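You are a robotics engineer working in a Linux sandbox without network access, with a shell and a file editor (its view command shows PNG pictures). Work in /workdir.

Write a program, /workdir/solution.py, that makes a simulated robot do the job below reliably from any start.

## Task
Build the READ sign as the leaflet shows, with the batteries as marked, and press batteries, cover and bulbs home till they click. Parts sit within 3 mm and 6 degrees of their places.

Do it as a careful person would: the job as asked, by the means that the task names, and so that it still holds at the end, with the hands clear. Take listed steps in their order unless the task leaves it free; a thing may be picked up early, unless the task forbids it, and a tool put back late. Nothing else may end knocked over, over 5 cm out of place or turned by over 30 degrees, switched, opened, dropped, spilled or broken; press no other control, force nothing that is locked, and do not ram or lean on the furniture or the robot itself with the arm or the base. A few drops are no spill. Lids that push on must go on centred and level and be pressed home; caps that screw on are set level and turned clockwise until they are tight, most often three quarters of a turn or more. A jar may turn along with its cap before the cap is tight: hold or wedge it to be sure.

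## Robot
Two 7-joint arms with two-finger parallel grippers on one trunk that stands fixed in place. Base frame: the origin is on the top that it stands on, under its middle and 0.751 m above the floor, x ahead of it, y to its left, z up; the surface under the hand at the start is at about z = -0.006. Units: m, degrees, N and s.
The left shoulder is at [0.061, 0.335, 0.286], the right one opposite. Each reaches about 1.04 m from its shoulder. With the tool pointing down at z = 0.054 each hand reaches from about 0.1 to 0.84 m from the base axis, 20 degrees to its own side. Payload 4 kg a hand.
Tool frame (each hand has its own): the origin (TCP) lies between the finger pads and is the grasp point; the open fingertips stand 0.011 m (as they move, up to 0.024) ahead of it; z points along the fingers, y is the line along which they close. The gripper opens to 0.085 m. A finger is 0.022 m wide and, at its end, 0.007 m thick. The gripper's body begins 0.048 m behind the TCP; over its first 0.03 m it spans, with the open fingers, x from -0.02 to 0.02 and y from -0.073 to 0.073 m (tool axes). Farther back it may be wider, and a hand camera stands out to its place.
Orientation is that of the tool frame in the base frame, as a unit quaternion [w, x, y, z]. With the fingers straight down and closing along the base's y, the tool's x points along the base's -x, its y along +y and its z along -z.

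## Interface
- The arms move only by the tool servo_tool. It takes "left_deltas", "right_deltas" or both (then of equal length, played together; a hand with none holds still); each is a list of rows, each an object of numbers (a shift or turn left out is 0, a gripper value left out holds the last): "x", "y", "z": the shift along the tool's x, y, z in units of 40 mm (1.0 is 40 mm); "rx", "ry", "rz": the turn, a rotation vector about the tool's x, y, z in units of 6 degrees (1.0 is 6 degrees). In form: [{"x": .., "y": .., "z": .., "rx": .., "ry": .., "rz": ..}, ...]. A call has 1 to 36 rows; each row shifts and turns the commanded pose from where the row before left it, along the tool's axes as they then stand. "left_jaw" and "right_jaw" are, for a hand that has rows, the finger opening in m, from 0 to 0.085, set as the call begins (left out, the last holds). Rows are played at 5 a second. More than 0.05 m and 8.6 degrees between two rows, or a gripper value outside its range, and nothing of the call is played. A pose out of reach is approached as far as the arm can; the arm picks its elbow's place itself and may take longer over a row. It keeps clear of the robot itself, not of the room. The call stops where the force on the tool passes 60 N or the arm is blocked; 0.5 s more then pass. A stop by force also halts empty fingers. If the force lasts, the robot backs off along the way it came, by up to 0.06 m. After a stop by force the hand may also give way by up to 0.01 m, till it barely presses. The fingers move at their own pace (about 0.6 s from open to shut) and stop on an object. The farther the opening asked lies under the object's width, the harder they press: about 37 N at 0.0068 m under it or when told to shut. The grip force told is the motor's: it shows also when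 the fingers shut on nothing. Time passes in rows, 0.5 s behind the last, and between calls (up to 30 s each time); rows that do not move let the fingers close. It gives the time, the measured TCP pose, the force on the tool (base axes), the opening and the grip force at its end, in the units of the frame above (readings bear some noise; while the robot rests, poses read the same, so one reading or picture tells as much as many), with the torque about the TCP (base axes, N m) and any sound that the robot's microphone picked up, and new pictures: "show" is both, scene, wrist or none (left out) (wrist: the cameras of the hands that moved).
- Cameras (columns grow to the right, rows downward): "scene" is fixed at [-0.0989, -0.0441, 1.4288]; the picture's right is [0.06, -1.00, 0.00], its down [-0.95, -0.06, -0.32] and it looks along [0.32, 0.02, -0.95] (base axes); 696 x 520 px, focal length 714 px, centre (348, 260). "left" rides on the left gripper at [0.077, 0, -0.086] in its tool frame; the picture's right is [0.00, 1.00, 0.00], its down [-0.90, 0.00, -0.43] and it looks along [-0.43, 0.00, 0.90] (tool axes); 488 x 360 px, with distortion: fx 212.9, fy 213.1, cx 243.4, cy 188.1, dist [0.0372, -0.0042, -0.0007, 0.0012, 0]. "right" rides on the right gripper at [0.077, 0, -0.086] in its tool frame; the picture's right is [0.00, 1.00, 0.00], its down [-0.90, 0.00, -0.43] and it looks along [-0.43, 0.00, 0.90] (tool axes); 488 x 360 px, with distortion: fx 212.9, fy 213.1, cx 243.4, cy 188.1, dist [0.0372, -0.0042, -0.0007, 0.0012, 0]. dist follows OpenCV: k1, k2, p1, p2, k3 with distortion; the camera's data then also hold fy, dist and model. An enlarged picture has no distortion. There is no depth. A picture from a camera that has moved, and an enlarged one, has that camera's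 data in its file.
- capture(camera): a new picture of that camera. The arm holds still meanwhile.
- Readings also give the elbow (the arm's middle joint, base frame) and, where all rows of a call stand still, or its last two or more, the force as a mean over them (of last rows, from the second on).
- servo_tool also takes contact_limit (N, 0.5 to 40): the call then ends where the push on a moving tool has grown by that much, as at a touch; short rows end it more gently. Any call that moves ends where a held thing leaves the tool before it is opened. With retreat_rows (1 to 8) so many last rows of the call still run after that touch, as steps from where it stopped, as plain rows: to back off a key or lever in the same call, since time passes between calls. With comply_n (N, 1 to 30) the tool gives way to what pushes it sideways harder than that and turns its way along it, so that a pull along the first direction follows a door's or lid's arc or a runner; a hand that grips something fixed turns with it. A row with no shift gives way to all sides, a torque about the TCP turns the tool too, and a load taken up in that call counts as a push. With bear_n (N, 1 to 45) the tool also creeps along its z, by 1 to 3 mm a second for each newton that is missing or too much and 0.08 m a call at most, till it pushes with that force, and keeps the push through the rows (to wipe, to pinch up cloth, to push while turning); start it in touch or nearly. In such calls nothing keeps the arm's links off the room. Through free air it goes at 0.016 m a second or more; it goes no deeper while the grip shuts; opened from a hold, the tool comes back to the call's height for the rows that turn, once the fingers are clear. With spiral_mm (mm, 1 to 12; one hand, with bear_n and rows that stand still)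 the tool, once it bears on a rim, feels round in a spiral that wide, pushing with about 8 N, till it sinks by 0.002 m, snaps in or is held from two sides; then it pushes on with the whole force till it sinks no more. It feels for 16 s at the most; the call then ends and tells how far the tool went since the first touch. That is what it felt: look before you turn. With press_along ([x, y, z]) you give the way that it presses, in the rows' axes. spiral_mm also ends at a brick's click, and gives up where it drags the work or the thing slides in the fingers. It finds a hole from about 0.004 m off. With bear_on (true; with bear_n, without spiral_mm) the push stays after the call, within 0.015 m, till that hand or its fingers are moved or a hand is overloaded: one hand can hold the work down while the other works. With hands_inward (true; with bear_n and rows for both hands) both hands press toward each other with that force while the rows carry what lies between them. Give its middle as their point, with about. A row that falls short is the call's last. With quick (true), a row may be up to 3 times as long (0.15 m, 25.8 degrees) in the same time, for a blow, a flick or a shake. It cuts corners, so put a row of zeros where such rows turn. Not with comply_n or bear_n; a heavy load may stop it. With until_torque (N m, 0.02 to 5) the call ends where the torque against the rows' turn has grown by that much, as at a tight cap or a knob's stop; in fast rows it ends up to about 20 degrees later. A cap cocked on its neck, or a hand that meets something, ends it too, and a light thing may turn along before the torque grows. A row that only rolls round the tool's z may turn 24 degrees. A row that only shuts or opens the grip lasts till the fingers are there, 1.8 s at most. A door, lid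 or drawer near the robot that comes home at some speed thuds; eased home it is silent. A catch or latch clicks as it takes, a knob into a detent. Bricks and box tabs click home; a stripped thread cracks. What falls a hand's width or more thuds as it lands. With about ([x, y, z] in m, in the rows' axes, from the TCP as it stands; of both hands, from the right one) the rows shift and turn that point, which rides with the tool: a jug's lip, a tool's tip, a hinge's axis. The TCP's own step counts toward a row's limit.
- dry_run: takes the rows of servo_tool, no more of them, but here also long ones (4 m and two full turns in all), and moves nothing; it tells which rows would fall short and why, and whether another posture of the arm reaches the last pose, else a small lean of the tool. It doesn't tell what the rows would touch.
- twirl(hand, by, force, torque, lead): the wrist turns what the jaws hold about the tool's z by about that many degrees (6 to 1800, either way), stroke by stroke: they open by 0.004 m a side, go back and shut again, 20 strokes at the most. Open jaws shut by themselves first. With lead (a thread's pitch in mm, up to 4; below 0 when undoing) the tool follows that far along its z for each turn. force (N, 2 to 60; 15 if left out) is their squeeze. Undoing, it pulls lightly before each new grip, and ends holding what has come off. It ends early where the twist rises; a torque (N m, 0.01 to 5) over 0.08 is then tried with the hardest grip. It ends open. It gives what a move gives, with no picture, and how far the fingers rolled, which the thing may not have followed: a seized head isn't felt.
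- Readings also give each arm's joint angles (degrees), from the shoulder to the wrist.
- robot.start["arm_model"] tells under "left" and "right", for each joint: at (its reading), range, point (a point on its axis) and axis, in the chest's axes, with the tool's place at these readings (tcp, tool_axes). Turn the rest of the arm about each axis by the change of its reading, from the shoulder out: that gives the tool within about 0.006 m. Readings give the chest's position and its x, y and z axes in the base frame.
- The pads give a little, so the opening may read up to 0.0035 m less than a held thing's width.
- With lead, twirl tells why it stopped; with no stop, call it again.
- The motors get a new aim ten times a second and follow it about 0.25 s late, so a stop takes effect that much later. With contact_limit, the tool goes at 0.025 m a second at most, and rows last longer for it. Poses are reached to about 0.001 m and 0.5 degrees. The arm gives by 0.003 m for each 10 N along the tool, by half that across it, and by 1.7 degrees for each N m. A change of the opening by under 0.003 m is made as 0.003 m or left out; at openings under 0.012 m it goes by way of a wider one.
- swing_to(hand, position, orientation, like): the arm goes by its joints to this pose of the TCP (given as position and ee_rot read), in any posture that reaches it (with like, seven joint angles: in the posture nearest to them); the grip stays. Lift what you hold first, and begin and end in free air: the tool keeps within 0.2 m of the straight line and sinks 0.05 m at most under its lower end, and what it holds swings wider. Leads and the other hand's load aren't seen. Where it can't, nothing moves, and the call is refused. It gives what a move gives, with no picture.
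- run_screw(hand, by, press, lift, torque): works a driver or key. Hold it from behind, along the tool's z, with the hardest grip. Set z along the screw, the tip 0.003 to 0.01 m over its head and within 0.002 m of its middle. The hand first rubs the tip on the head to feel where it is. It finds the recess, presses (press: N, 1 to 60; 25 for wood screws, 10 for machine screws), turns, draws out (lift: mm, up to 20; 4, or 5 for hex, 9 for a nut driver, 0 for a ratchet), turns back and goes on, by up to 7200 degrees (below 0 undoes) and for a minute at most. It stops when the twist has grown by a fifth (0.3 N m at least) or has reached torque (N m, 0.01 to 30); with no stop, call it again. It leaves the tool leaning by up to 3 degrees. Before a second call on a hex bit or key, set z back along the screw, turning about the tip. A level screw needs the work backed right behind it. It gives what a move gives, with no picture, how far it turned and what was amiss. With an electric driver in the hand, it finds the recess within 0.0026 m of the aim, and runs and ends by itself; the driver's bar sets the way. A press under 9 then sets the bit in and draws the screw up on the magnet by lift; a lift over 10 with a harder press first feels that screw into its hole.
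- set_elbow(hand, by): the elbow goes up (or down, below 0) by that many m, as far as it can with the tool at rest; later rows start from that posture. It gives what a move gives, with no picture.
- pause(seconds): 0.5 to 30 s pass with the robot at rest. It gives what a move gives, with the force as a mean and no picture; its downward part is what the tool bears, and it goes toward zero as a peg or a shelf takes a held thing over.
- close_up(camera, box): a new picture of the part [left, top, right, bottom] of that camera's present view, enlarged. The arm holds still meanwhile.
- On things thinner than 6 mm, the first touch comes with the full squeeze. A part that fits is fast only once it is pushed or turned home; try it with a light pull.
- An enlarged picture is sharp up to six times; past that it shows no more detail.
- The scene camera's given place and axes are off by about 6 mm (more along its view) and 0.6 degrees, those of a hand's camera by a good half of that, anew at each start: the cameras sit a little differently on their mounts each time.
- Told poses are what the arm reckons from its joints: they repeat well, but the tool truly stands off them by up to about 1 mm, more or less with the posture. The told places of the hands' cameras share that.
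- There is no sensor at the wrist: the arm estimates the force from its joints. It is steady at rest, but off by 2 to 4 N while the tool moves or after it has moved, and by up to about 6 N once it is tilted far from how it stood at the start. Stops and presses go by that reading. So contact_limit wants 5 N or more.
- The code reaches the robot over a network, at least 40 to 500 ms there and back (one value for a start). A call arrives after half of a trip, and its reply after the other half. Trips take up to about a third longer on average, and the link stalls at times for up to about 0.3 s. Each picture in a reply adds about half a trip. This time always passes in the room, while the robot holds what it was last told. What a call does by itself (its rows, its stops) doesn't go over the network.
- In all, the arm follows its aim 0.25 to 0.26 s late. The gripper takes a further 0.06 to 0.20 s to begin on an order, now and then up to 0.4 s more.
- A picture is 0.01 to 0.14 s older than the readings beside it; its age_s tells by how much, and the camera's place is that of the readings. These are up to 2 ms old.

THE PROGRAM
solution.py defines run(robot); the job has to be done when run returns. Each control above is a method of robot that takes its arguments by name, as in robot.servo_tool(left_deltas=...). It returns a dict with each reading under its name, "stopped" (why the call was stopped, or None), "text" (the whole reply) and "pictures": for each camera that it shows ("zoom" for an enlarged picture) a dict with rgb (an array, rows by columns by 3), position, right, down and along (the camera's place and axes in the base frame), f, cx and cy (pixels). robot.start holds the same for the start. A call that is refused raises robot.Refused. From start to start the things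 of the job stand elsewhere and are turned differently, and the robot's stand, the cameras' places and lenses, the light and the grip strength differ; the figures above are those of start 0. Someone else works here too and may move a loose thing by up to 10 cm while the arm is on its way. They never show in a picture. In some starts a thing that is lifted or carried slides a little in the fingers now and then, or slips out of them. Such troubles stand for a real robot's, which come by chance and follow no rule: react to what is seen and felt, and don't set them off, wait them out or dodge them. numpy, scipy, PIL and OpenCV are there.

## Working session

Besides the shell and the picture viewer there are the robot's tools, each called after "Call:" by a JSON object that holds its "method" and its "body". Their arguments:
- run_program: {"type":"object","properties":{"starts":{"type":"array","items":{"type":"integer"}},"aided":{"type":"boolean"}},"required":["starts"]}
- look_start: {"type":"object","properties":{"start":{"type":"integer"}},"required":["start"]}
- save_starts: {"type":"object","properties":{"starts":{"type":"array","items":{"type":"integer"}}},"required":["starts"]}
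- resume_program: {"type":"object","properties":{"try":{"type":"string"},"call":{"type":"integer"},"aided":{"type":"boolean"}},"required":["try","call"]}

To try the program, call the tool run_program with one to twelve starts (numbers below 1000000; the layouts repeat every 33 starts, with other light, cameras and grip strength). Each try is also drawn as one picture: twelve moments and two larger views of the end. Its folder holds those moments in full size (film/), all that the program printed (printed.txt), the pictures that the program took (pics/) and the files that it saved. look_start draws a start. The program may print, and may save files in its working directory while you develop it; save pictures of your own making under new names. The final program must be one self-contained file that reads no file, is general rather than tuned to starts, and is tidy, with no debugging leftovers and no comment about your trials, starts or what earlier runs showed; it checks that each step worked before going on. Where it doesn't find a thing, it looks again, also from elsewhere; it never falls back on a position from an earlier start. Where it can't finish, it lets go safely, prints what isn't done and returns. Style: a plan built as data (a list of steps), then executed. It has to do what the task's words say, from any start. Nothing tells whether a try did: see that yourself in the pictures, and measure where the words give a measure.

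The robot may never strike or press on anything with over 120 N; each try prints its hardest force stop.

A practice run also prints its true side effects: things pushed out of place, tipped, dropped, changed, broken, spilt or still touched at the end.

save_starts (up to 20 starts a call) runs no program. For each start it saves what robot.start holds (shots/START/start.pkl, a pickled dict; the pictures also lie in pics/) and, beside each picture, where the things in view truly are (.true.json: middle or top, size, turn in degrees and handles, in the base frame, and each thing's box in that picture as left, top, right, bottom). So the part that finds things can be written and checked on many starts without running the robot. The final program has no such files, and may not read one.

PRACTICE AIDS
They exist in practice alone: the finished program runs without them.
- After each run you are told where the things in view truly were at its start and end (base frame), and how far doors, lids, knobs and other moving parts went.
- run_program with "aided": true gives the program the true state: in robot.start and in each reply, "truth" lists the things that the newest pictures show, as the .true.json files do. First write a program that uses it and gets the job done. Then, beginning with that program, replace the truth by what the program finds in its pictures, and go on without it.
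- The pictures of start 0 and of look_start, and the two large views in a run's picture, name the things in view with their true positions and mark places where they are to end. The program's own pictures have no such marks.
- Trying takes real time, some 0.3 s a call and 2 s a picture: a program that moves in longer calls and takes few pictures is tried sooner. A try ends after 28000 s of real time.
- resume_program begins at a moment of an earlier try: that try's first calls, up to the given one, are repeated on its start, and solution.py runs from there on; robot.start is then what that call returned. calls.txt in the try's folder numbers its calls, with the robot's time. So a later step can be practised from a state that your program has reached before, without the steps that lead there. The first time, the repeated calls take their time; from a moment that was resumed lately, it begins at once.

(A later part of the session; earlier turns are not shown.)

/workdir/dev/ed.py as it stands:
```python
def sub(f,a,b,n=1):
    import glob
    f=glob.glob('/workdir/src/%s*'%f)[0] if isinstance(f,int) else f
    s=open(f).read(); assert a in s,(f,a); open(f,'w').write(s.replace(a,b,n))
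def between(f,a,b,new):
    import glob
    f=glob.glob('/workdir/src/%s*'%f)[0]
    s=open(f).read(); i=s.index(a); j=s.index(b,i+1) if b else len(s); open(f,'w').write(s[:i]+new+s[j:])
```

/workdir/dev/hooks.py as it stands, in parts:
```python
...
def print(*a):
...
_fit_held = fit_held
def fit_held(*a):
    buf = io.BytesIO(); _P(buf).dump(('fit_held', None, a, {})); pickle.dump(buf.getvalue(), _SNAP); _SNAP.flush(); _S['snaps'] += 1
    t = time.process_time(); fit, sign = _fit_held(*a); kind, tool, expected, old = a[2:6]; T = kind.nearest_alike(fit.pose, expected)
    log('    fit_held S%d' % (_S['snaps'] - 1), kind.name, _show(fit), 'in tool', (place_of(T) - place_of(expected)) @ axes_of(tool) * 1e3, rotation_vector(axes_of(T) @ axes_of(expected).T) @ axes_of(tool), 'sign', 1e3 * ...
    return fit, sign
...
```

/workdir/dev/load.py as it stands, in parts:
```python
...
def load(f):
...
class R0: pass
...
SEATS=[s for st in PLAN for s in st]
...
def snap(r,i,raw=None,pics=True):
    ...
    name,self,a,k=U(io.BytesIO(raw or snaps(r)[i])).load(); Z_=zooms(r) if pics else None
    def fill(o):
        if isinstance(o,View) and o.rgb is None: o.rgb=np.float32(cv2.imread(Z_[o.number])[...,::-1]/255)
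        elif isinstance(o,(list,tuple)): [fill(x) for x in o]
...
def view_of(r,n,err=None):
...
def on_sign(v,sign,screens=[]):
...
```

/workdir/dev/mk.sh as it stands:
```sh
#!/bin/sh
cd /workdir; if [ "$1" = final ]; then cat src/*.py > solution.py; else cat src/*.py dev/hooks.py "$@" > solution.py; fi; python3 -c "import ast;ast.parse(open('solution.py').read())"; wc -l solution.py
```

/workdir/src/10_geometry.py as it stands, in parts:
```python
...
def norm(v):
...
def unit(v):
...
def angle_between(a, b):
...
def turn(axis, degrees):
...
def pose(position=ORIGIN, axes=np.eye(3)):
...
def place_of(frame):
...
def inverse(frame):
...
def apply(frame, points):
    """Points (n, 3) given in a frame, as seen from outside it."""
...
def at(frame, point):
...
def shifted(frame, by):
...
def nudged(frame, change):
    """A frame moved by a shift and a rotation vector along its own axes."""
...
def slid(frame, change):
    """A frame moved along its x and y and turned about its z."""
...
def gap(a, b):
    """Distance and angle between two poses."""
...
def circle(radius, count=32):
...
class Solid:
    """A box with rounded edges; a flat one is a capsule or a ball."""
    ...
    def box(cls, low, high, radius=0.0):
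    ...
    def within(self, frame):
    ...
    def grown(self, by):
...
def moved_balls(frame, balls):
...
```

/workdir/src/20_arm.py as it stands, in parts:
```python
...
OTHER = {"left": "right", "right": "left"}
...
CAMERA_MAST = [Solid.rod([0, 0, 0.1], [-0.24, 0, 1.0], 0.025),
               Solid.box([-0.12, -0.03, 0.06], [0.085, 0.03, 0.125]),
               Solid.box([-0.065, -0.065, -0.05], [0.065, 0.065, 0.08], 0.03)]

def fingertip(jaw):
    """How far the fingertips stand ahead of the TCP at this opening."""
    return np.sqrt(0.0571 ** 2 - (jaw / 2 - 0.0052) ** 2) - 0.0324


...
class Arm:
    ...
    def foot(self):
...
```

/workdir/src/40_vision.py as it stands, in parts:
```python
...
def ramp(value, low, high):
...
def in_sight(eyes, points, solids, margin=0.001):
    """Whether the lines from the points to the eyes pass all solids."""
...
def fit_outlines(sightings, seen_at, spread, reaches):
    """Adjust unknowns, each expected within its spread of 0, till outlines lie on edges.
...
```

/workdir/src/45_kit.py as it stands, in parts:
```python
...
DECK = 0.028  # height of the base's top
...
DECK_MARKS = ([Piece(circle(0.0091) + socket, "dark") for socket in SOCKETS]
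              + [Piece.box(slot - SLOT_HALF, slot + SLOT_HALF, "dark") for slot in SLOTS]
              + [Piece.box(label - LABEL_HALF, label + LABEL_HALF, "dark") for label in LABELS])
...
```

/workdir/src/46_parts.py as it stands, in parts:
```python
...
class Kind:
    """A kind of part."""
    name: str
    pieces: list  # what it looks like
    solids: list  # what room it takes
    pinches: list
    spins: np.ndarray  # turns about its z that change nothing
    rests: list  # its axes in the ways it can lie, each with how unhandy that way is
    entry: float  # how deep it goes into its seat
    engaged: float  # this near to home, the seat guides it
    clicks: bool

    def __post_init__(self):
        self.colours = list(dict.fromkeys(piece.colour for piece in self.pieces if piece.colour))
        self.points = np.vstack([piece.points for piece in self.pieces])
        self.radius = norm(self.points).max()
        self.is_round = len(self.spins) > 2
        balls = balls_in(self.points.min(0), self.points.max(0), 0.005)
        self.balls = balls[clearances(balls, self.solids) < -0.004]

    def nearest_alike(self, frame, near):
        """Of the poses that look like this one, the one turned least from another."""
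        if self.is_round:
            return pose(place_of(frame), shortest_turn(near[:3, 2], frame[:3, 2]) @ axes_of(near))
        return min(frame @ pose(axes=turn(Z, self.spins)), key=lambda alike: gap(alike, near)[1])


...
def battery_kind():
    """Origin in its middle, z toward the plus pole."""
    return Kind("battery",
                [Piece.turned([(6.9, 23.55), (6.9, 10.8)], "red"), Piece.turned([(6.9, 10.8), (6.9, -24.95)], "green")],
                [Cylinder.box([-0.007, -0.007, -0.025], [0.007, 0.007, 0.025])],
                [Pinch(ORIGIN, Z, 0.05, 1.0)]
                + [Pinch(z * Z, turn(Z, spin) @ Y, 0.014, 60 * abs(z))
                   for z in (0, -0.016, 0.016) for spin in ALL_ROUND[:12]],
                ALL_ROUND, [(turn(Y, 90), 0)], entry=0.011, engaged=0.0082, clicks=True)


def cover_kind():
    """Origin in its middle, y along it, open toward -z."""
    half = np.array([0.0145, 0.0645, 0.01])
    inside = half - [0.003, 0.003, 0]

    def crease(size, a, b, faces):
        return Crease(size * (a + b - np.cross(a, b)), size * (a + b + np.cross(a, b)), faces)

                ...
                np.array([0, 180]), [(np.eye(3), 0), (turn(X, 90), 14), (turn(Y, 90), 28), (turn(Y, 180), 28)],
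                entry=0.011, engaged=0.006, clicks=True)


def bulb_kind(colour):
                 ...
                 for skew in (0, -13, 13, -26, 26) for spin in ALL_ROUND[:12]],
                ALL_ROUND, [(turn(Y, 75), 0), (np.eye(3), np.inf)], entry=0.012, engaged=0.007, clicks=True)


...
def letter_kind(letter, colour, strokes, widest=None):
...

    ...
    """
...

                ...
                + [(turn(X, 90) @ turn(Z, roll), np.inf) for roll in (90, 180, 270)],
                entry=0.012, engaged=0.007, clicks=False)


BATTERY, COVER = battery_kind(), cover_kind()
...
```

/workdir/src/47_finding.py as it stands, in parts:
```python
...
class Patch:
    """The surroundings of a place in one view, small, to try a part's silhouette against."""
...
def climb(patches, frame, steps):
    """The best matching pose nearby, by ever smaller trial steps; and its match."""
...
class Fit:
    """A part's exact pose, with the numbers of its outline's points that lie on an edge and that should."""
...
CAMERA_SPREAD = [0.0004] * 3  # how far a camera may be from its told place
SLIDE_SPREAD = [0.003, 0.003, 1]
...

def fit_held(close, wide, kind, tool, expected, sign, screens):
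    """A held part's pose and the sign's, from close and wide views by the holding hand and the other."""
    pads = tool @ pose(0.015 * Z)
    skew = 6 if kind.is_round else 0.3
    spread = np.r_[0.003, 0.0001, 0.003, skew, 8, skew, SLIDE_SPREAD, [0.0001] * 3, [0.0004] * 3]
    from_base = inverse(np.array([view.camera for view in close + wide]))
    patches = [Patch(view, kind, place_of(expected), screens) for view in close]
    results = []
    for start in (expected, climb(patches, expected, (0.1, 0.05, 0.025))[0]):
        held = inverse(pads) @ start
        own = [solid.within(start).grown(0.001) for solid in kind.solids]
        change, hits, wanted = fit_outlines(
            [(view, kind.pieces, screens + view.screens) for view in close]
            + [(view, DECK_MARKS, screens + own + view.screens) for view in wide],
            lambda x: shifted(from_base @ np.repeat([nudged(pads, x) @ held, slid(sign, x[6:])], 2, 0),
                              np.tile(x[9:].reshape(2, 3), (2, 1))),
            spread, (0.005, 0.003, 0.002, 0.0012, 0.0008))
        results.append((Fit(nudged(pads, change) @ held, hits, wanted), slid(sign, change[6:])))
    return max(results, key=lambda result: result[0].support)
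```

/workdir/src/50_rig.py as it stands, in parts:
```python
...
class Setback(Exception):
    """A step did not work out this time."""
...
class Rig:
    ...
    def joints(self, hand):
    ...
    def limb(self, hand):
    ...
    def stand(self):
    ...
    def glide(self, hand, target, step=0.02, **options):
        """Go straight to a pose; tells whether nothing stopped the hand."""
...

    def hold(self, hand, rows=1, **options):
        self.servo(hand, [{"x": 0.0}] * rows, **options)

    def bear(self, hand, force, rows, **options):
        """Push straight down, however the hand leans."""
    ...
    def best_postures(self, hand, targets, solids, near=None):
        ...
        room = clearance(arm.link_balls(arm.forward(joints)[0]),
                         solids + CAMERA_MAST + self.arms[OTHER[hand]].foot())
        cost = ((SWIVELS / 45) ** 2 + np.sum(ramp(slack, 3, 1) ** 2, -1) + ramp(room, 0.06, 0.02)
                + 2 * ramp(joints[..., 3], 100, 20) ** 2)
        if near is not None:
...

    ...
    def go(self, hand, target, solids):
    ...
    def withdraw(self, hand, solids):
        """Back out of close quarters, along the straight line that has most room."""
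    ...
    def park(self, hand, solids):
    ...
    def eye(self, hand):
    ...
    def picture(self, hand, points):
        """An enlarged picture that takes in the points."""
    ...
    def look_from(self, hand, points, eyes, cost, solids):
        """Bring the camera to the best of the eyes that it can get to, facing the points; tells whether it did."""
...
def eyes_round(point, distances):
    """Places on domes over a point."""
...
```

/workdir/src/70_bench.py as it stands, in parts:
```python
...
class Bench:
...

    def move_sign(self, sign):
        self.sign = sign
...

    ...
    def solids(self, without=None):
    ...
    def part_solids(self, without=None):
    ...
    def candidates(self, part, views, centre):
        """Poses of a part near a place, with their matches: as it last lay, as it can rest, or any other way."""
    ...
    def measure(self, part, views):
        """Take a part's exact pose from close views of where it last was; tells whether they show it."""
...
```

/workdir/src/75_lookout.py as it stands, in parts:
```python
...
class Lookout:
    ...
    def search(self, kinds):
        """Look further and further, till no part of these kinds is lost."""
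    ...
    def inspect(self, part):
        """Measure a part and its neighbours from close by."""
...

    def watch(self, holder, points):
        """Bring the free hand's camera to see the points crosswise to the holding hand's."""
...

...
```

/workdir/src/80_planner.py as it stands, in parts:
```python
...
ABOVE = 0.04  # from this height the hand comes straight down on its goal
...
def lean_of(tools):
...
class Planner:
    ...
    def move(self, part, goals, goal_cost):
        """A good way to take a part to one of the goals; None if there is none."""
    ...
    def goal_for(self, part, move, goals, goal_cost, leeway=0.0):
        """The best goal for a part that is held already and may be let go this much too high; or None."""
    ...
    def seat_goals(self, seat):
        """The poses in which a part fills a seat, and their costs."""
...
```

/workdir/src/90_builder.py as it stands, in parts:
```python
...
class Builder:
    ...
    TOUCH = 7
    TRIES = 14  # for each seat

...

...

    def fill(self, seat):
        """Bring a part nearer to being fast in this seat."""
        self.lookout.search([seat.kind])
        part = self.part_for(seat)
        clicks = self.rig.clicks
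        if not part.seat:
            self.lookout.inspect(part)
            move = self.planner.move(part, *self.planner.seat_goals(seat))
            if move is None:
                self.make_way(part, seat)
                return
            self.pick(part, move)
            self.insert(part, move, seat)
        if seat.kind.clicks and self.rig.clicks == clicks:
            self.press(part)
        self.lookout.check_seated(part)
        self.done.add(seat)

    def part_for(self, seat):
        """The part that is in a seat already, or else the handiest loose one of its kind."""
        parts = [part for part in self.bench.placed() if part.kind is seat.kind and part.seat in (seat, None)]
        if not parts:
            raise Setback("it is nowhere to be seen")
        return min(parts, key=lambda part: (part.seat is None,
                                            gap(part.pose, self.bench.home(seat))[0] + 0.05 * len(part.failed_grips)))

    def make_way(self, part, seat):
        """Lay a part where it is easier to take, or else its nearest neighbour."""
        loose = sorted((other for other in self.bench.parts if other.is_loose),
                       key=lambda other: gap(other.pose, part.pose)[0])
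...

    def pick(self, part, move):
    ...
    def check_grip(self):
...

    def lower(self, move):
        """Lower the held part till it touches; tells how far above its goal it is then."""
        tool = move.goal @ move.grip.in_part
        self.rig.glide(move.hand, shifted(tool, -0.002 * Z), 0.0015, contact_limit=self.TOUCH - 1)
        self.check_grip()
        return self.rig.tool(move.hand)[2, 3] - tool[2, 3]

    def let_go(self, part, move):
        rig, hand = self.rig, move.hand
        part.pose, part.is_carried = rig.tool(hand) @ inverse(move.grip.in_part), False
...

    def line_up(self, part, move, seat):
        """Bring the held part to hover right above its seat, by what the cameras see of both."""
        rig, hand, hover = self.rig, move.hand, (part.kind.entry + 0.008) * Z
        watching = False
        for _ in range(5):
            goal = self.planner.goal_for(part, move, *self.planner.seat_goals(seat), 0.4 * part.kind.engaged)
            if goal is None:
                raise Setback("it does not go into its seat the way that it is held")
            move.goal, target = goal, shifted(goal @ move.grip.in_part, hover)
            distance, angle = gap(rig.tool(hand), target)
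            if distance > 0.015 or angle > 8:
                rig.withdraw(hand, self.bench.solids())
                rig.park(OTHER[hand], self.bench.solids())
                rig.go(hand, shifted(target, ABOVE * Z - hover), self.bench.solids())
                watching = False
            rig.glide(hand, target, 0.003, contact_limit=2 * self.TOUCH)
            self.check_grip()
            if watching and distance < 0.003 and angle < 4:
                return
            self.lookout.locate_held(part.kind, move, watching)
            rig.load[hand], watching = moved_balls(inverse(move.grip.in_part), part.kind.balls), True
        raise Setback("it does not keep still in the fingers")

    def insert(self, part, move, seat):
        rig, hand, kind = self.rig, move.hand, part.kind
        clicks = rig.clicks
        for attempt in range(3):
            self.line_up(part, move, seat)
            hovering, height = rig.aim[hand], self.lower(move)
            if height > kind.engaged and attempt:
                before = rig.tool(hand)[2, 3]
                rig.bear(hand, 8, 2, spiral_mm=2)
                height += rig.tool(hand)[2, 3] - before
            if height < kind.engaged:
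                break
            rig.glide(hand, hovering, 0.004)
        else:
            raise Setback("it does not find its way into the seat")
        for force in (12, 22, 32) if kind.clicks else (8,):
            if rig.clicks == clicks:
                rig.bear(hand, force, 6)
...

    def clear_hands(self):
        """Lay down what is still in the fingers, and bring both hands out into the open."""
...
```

```bash
cd /workdir; python3 - <<'E'
exec(open('dev/ed.py').read())
sub(20,'''0.03)]


def fingertip''','''0.03)]
BEHIND_MAST = Solid.box([-1, -0.02, -0.3], [0, 0.02, 1]).within(pose([0, 0, 0.1], turn(Y, -15)))


def fingertip''')
sub(50,'''                         solids + CAMERA_MAST + self.arms[OTHER[hand]].foot())''','''                         solids + CAMERA_MAST + [BEHIND_MAST] + self.arms[OTHER[hand]].foot())''')
sub(50,'''ramp(joints[..., 3], 100, 20) ** 2)''','''ramp(joints[..., 3], 100, 20) ** 2 + 4 * ramp(np.abs(joints[..., 0]), 90, 150))''')
sub(50,'''    def hold(self''','''    def steer(self, hand, targets, **options):
        """Go through poses close to each other, making up for what the hand was off by at the one before."""
        for target in targets:
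            if not self.glide(hand, target @ inverse(self.tool(hand)) @ self.aim[hand], 0.0015, **options):
                return

    def hold(self''')
between(47,'def fit_held',None,'''def fit_held(close, wide, kind, tool, expected, sign, screens):
    """A held part's pose and the sign's, from a close and a wide view of each station; the holding hand's first."""
    pads, count = tool @ pose(0.015 * Z), len(close)
    skew = 3 if kind.is_round else 0.3
    spread = np.r_[0.003, 0.0001, 0.003, skew, 6, skew, SLIDE_SPREAD, 0.001,
                   [0.0001] * 3, CAMERA_SPREAD * (count - 1)]
    from_base = inverse(np.array([view.camera for view in close + wide]))
    patches = [Patch(view, kind, place_of(expected), screens) for view in close]
    results = []
    for start in (expected, climb(patches, expected, (0.1, 0.05, 0.025))[0]):
        held = inverse(pads) @ start
        own = [solid.within(start).grown(0.001) for solid in kind.solids]

        def seen_at(x):
            frames = np.repeat([nudged(pads, x) @ held, shifted(slid(sign, x[6:]), x[9] * Z)], count, 0)
            return shifted(from_base @ frames, np.tile(x[10:].reshape(count, 3), (2, 1)))

        change, hits, wanted = fit_outlines(
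            [(view, kind.pieces, screens + view.screens) for view in close]
            + [(view, DECK_MARKS, screens + own + view.screens) for view in wide],
            seen_at, spread, (0.005, 0.003, 0.002, 0.0012, 0.0008))
        results.append((Fit(nudged(pads, change) @ held, hits[:count], wanted[:count]), slid(sign, change[6:])))
    as_expected, after_sliding = results
    return after_sliding if after_sliding[0].support > as_expected[0].support + 8 else as_expected


''')
between(75,'    def watch',None,'''    def watch(self, holder, points, unlike):
        """Bring the free hand's camera to see the points crosswise to these directions; tells whether it did."""
        rig, centre = self.rig, points.mean(0)
        eyes = eyes_round(centre, [0.22, 0.29, 0.38])
        seen = in_sight(eyes[:, None], points, self.bench.solids() + rig.limb(holder) + rig.stand()).mean(1)
        offsets = eyes - centre
        cost = (12 * (1 - seen) + 8 * norm(offsets) + ((angle_between(offsets, Z) - 50) / 20) ** 2
                + 7 * np.max(unit(offsets) @ unit(np.array(unlike)).T, 1).clip(0) ** 4)
        wake = [solid.within(pose(height * Z)) for solid in rig.limb(holder) for height in (-0.025, 0.025)]
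        return rig.look_from(OTHER[holder], points, eyes, cost, self.bench.solids() + wake)

    def locate_held(self, kind, move):
        """Measure how a part sits in the fingers above its seat, and where the sign is."""
        rig, bench, hand = self.rig, self.bench, move.hand
        expected = rig.tool(hand) @ inverse(move.grip.in_part)
        points = apply(expected, kind.points)
        low = points[points[:, 2] < points[:, 2].min() + 0.015]
        areas = [np.vstack([points + 0.012 * way for way in (X, Y, Z, -X, -Y, -Z)]),
                 np.r_[points.mean(0)[:2], bench.sign[2, 3] + DECK] + circle(0.095, 8)]
        stations, directions = [], [rig.eye(hand) - low.mean(0)]
        while len(stations) < 2 and self.watch(hand, low[::1 + len(low) // 24], directions):
            directions.append(rig.eye(OTHER[hand]) - low.mean(0))
            stations.append([rig.picture(OTHER[hand], area) for area in areas])
        close, wide = zip([rig.picture(hand, area) for area in areas], *stations)
        fit, sign = fit_held(close, wide, kind, rig.tool(hand), expected, bench.sign, bench.part_solids())
        if fit.share < 0.5:
            raise Setback(f"cannot make out the {kind.name} in the fingers")
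        bench.move_sign(sign)
        move.grip.in_part = inverse(kind.nearest_alike(fit.pose, expected)) @ rig.tool(hand)


''')
sub(46,'''    clicks: bool
''','''    askew: float  # by this much it may seem turned in its seat
    clicks: bool
''')
sub(46,'engaged=0.0082, clicks','engaged=0.0082, askew=8, clicks')
sub(46,'engaged=0.006, clicks','engaged=0.006, askew=7, clicks')
sub(46,'(np.eye(3), np.inf)], entry=0.012, engaged=0.007, clicks=True','(np.eye(3), np.inf)],\n                entry=0.012, engaged=0.007, askew=45, clicks=True')
sub(46,'engaged=0.007, clicks=False','engaged=0.007, askew=5, clicks=False')
sub(70,'''    def move_sign''','''    def height_in(self, seat, part):
        """How far a part has yet to go down in a seat; infinite if it is not in it."""
        home = self.home(seat)
        offset = place_of(part.pose) - place_of(home)
        is_in = (norm(offset[:2]) < 0.003 and -0.0025 < offset[2] < part.kind.engaged
                 and gap(part.kind.nearest_alike(part.pose, home), home)[1] < part.kind.askew)
        return offset[2] if is_in else np.inf

    def move_sign''')
between(90,'    def fill(','    def make_way','''    def fill(self, seat):
        """Take one step toward having a part fast in this seat."""
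        bench, kind, clicks = self.bench, seat.kind, self.rig.clicks
        self.lookout.search([kind])
        part = self.part_for(seat)
        self.lookout.inspect(part)
        height = bench.height_in(seat, part)
        is_home = not kind.clicks and height < 0.002
        if np.isinf(height):
            if move := self.planner.move(part, *self.planner.seat_goals(seat)):
                self.pick(part, move)
                self.insert(part, move, seat)
            else:
                self.make_way(part, seat)
        elif not is_home:
            self.press(part, seat)
        if is_home or kind.clicks and self.rig.clicks > clicks:
            part.seat, part.pose = seat, bench.home(seat)
            self.done.add(seat)

    def part_for(self, seat):
        """The part that is in a seat already, or else the handiest loose one of its kind."""
        parts = [part for part in self.bench.parts if part.kind is seat.kind and part.is_loose]
        if not parts:
            raise Setback("it is nowhere to be seen")
        return min(parts, key=lambda part: (self.bench.height_in(seat, part),
                                            gap(part.pose, self.bench.home(seat))[0] + 0.02 * len(part.failed_grips)))

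''')
between(90,'    def lower(','    def let_go','''    def lower(self, move):
        """Lower the held part till it touches; tells how far above its goal it is then."""
        rig, hand, level = self.rig, move.hand, (move.goal @ move.grip.in_part)[2, 3]
        rig.glide(hand, shifted(rig.aim[hand], (level - rig.tool(hand)[2, 3] - 0.002) * Z), 0.0015,
                  contact_limit=self.TOUCH - 1)
        self.check_grip()
        return rig.tool(hand)[2, 3] - level

''')
between(90,'    def line_up(','    def clear_hands','''    def line_up(self, part, move, seat):
        """Bring the held part to hover right above its seat, by what the cameras see of both."""
        rig, hand, kind = self.rig, move.hand, part.kind
        for looks in range(4):
            goal = self.planner.goal_for(part, move, *self.planner.seat_goals(seat), 0.4 * kind.engaged)
            if goal is None:
                raise Setback("it does not go into its seat the way that it is held")
            move.goal = goal
            hover, *closing_in = shifted(goal @ move.grip.in_part, (kind.entry + self.HOVER)[:, None] * Z)
            distance, angle = gap(rig.tool(hand), hover)
            if distance > 0.012 or angle > 4:
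                rig.park(OTHER[hand], self.bench.solids())
            if distance > 0.015 or angle > 15:
                rig.withdraw(hand, self.bench.solids())
                rig.go(hand, shifted(goal @ move.grip.in_part, ABOVE * Z), self.bench.solids())
            rig.glide(hand, hover, 0.003, contact_limit=2 * self.TOUCH)
            self.check_grip()
            if looks and distance < 0.004 and angle < 4:
                rig.steer(hand, closing_in, contact_limit=self.TOUCH)
                return
            self.lookout.locate_held(kind, move)
            rig.load[hand] = moved_balls(inverse(move.grip.in_part), kind.balls)
        raise Setback("it does not keep still in the fingers")

    def insert(self, part, move, seat):
        rig, hand, kind, clicks = self.rig, move.hand, part.kind, self.rig.clicks
        for attempt in range(3):
            self.line_up(part, move, seat)
            height = self.lower(move)
            if height > kind.engaged and attempt:
                before = rig.tool(hand)[2, 3]
                rig.bear(hand, 6, 2, spiral_mm=2)
                height += rig.tool(hand)[2, 3] - before
            if height < kind.engaged:
                break
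        else:
            raise Setback("it does not find its way into the seat")
        for force in (14, 24, 33) if kind.clicks else (8,):
            if rig.clicks == clicks:
                rig.bear(hand, force, 6)
        self.let_go(part, move)

    def press(self, part, seat):
        """Press a part home with the shut fingertips."""
        rig, clicks = self.rig, self.rig.clicks
        part.pose = self.bench.home(seat)
        hand, tool = self.planner.press(part)
        rig.park(OTHER[hand], self.bench.solids())
        rig.hold(hand, jaw=0)
        rig.go(hand, shifted(tool, ABOVE * Z), self.bench.solids())
        rig.glide(hand, shifted(tool, -0.002 * Z), 0.002, contact_limit=self.TOUCH)
        for force in (20, 33, 45) if part.kind.clicks else (15,):
            if rig.clicks == clicks:
                rig.bear(hand, force, 6)
        if part.kind.clicks and rig.clicks == clicks:
            rig.glide(hand, shifted(rig.tool(hand), -0.018 * Z), 0.001)
        rig.glide(hand, shifted(tool, ABOVE * Z), 0.008)
        if part.kind.clicks and rig.clicks == clicks:
            raise Setback("it does not click")

''')
sub(90,'''    TRIES = 14''','''    HOVER = np.array([0.009, 0.006, 0.0035, 0.0015])  # heights over a seat's rim, on the way down
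    TRIES = 14''')
E
cat > /tmp/t10.py <<'E'
exec(open('dev/load.py').read())
for r in (28,7):
    b=snap(r,4,pics=False)[1]; pl=snap(r,5,pics=False)[1]
    while not isinstance(pl,Planner): pl=snap(r,6,pics=False)[1]
    V=[view_of(r,n) for n in (-3,-2,-1)]
    for v in V: on_sign(v,b.sign); v.camera=b.sign@v.camera
    B=[p for p in b.parts if p.kind is BATTERY]
    for p,s in zip(B,SEATS): p.pose=b.home(s)
    for p,s in zip(B,SEATS):
        print([round(x,2) for _,x in b.candidates(p,V,place_of(p.pose))],b.measure(p,V),1e3*at(inverse(b.sign),place_of(p.pose)),angle_between(p.pose[:3,2],Z),b.height_in(s,p))
    pl.bench=b; m=pl.move(B[0],*pl.seat_goals(SEATS[0])); print(m and (m.cost,lean_of(m.grip.tool)))
E
python3 /tmp/t10.py; python3 /tmp/t9.py; dev/mk.sh
```

```text
[np.float64(0.74), np.float64(0.54)] True [50.24 31.63 40.76] 102.30833649523235 inf
[np.float64(0.77), np.float64(0.52)] True [ 50.14 -32.24  35.54] 89.99999999999584 0.0005370991304701825
(np.float64(5.545305780773093), np.float64(9.999999999999975))
[np.float64(0.68)] True [50.21 31.69 40.76] 77.76852082724594 inf
[np.float64(0.76), np.float64(0.51)] True [ 50.22 -32.14  35.66] 89.99999999999916 0.0006551751619785842
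(np.float64(5.829442036811479), np.float64(9.999999999999975))
69 1 0.06715035438537598
2123 solution.pyTraceback (most recent call last):
  File "/tmp/t9.py", line 12, in <module>
    print(L.watch(h,low[::1+len(low)//24]),F.n,time.time()-t)
          ~~~~~~~^^^^^^^^^^^^^^^^^^^^^^^^^
TypeError: Lookout.watch() missing 1 required positional argument: 'unlike'
```

```bash
cd /workdir && ls && wc -l src/*.py dev/hooks.py && cat dev/mk.sh && cat dev/lg
```

```text
dev
pics
runs
shots
solution.py
src
start0
   201 src/10_geometry.py
   140 src/20_arm.py
   214 src/40_vision.py
    38 src/45_kit.py
   134 src/46_parts.py
   176 src/47_finding.py
    33 src/48_plan.py
   299 src/50_rig.py
    90 src/60_sign.py
   154 src/70_bench.py
   127 src/75_lookout.py
   220 src/80_planner.py
   208 src/90_builder.py
    89 dev/hooks.py
  2123 total
#!/bin/sh
cd /workdir; if [ "$1" = final ]; then cat src/*.py > solution.py; else cat src/*.py dev/hooks.py "$@" > solution.py; fi; python3 -c "import ast;ast.parse(open('solution.py').read())"; wc -l solution.py
#!/bin/sh
# lg start  -> compact log of the newest run of this start
f=$(ls -d /workdir/runs/*_start$1 | tail -1)/log.txt
sed -e 's/STOP stopped in row [0-9]* ([a-z]* hand): the force on the tool changed.*/TOUCH/' -e 's/; the commanded pose.*//' -e "s/{'contact_limit': [0-9]*}//" -e 's/  */ /g' $f
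```

```bash
cd /workdir && cat src/90_builder.py
```

```text
# ---------------------------------------------------------------- doing the job

class Builder:
    """Works through the plan, one seat at a time, and recovers from setbacks."""
    TOUCH = 7
    HOVER = np.array([0.009, 0.006, 0.0035, 0.0015])  # heights over a seat's rim, on the way down
    TRIES = 14  # for each seat

    def __init__(self, rig):
        self.rig, self.lookout = rig, Lookout(rig)
        self.bench = self.lookout.bench
        self.planner = Planner(rig, self.bench)
        self.carried = None  # the part in the fingers, and its move
        self.done = set()

    def build(self):
        for step in PLAN:
            tries = dict.fromkeys(step, 0)
            while open_seats := [seat for seat in step if seat not in self.done and tries[seat] < self.TRIES]:
                seat = min(open_seats, key=lambda seat: tries[seat] // 4)
                tries[seat] += 1
                try:
                    self.clear_hands()
                    self.fill(seat)
                except Setback as setback:
                    print(f"Setback with the {seat.kind.name}: {setback}")
            if not self.done.issuperset(step):
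                return

    def fill(self, seat):
        """Take one step toward having a part fast in this seat."""
        bench, kind, clicks = self.bench, seat.kind, self.rig.clicks
        self.lookout.search([kind])
        part = self.part_for(seat)
        self.lookout.inspect(part)
        height = bench.height_in(seat, part)
        is_home = not kind.clicks and height < 0.002
        if np.isinf(height):
            if move := self.planner.move(part, *self.planner.seat_goals(seat)):
                self.pick(part, move)
                self.insert(part, move, seat)
            else:
                self.make_way(part, seat)
        elif not is_home:
            self.press(part, seat)
        if is_home or kind.clicks and self.rig.clicks > clicks:
            part.seat, part.pose = seat, bench.home(seat)
            self.done.add(seat)

    def part_for(self, seat):
        """The part that is in a seat already, or else the handiest loose one of its kind."""
        parts = [part for part in self.bench.parts if part.kind is seat.kind and part.is_loose]
        if not parts:
            raise Setback("it is nowhere to be seen")
        return min(parts, key=lambda part: (self.bench.height_in(seat, part),
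                                            gap(part.pose, self.bench.home(seat))[0] + 0.02 * len(part.failed_grips)))

    def make_way(self, part, seat):
        """Lay a part where it is easier to take, or else its nearest neighbour."""
        loose = sorted((other for other in self.bench.parts if other.is_loose),
                       key=lambda other: gap(other.pose, part.pose)[0])
        for other in loose[:3]:
            if other is not part:
                self.lookout.inspect(other)
            if move := self.planner.move_aside(other, seat if other is part else None):
                self.pick(other, move)
                self.lay_down(other, move)
                return
        raise Setback("no grip suits it")

    def pick(self, part, move):
        rig, hand, grip = self.rig, move.hand, move.grip
        _, raised, *_, start = way_out(grip.tool)
        part.failed_grips.append(grip.tool)
        rig.park(OTHER[hand], self.bench.solids())
        rig.hold(hand, jaw=grip.opening)
        rig.go(hand, start, self.bench.solids())
        self.lookout.confirm(hand, part)
        if rig.glide(hand, raised, 0.005, contact_limit=self.TOUCH):
            rig.glide(hand, grip.tool, 0.003, contact_limit=self.TOUCH)
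        if gap(rig.tool(hand), grip.tool)[0] > 0.002:
            raise Setback("the fingers met something on their way down")
        rig.hold(hand, 2, jaw=0)
        if rig.jaw(hand) < grip.width - 0.005:
            rig.hold(hand, jaw=grip.opening)
            raise Setback("the fingers missed it")
        part.pose, part.is_carried, self.carried = None, True, (part, move)
        rig.load[hand] = moved_balls(inverse(grip.in_part), part.kind.balls)
        for target in (raised, start):
            rig.glide(hand, target, 0.005)
            self.check_grip()

    def check_grip(self):
        part, move = self.carried
        if self.rig.state["stopped"]:
            self.rig.hold(move.hand, 2)
        if self.rig.jaw(move.hand) < move.grip.width - 0.005:
            part.lose(place_of(self.rig.tool(move.hand) @ inverse(move.grip.in_part)))
            self.carried, self.rig.load[move.hand] = None, NO_LOAD
            raise Setback(f"the {part.kind.name} slipped out of the fingers")

    def lower(self, move):
        """Lower the held part till it touches; tells how far above its goal it is then."""
        rig, hand, level = self.rig, move.hand, (move.goal @ move.grip.in_part)[2, 3]
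        rig.glide(hand, shifted(rig.aim[hand], (level - rig.tool(hand)[2, 3] - 0.002) * Z), 0.0015,
                  contact_limit=self.TOUCH - 1)
        self.check_grip()
        return rig.tool(hand)[2, 3] - level

    def let_go(self, part, move):
        rig, hand = self.rig, move.hand
        part.pose, part.is_carried = rig.tool(hand) @ inverse(move.grip.in_part), False
        self.carried, rig.load[hand] = None, NO_LOAD
        rig.hold(hand, 2, jaw=move.grip.width + RELEASE)
        rig.withdraw(hand, self.bench.solids())

    def lay_down(self, part, move):
        tool = move.goal @ move.grip.in_part
        self.rig.go(move.hand, shifted(tool, ABOVE * Z), self.bench.solids())
        self.lower(move)
        self.let_go(part, move)

    def line_up(self, part, move, seat):
        """Bring the held part to hover right above its seat, by what the cameras see of both."""
        rig, hand, kind = self.rig, move.hand, part.kind
        for looks in range(4):
            goal = self.planner.goal_for(part, move, *self.planner.seat_goals(seat), 0.4 * kind.engaged)
            if goal is None:
                raise Setback("it does not go into its seat the way that it is held")
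            move.goal = goal
            hover, *closing_in = shifted(goal @ move.grip.in_part, (kind.entry + self.HOVER)[:, None] * Z)
            distance, angle = gap(rig.tool(hand), hover)
            if distance > 0.012 or angle > 4:
                rig.park(OTHER[hand], self.bench.solids())
            if distance > 0.015 or angle > 15:
                rig.withdraw(hand, self.bench.solids())
                rig.go(hand, shifted(goal @ move.grip.in_part, ABOVE * Z), self.bench.solids())
            rig.glide(hand, hover, 0.003, contact_limit=2 * self.TOUCH)
            self.check_grip()
            if looks and distance < 0.004 and angle < 4:
                rig.steer(hand, closing_in, contact_limit=self.TOUCH)
                return
            self.lookout.locate_held(kind, move)
            rig.load[hand] = moved_balls(inverse(move.grip.in_part), kind.balls)
        raise Setback("it does not keep still in the fingers")

    def insert(self, part, move, seat):
        rig, hand, kind, clicks = self.rig, move.hand, part.kind, self.rig.clicks
        for attempt in range(3):
            self.line_up(part, move, seat)
            height = self.lower(move)
            if height > kind.engaged and attempt:
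                before = rig.tool(hand)[2, 3]
                rig.bear(hand, 6, 2, spiral_mm=2)
                height += rig.tool(hand)[2, 3] - before
            if height < kind.engaged:
                break
        else:
            raise Setback("it does not find its way into the seat")
        for force in (14, 24, 33) if kind.clicks else (8,):
            if rig.clicks == clicks:
                rig.bear(hand, force, 6)
        self.let_go(part, move)

    def press(self, part, seat):
        """Press a part home with the shut fingertips."""
        rig, clicks = self.rig, self.rig.clicks
        part.pose = self.bench.home(seat)
        hand, tool = self.planner.press(part)
        rig.park(OTHER[hand], self.bench.solids())
        rig.hold(hand, jaw=0)
        rig.go(hand, shifted(tool, ABOVE * Z), self.bench.solids())
        rig.glide(hand, shifted(tool, -0.002 * Z), 0.002, contact_limit=self.TOUCH)
        for force in (20, 33, 45) if part.kind.clicks else (15,):
            if rig.clicks == clicks:
                rig.bear(hand, force, 6)
        if part.kind.clicks and rig.clicks == clicks:
            rig.glide(hand, shifted(rig.tool(hand), -0.018 * Z), 0.001)
        rig.glide(hand, shifted(tool, ABOVE * Z), 0.008)
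        if part.kind.clicks and rig.clicks == clicks:
            raise Setback("it does not click")

    def clear_hands(self):
        """Lay down what is still in the fingers, and bring both hands out into the open."""
        if self.carried:
            self.rig.hold(self.carried[1].hand, 2)
            self.check_grip()
        for hand in HANDS:
            self.rig.withdraw(hand, self.bench.solids())
        if self.carried:
            part, move = self.carried
            self.rig.park(OTHER[move.hand], self.bench.solids())
            goal = self.planner.goal_for(part, move, *self.planner.spare_goals(part, place_of(self.rig.tool(move.hand))))
            move.goal = move.grip.tool @ inverse(move.grip.in_part) if goal is None else goal
            self.lay_down(part, move)

    def finish(self):
        self.clear_hands()
        for hand in HANDS:
            self.rig.park(hand, self.bench.solids())


def run(robot):
    builder = Builder(Rig(robot))
    builder.build()
    builder.finish()
    missing = [seat.kind.name for step in PLAN for seat in step if seat not in builder.done]
    print("Not done: " + ", ".join(missing) if missing else "The sign is built.")
```

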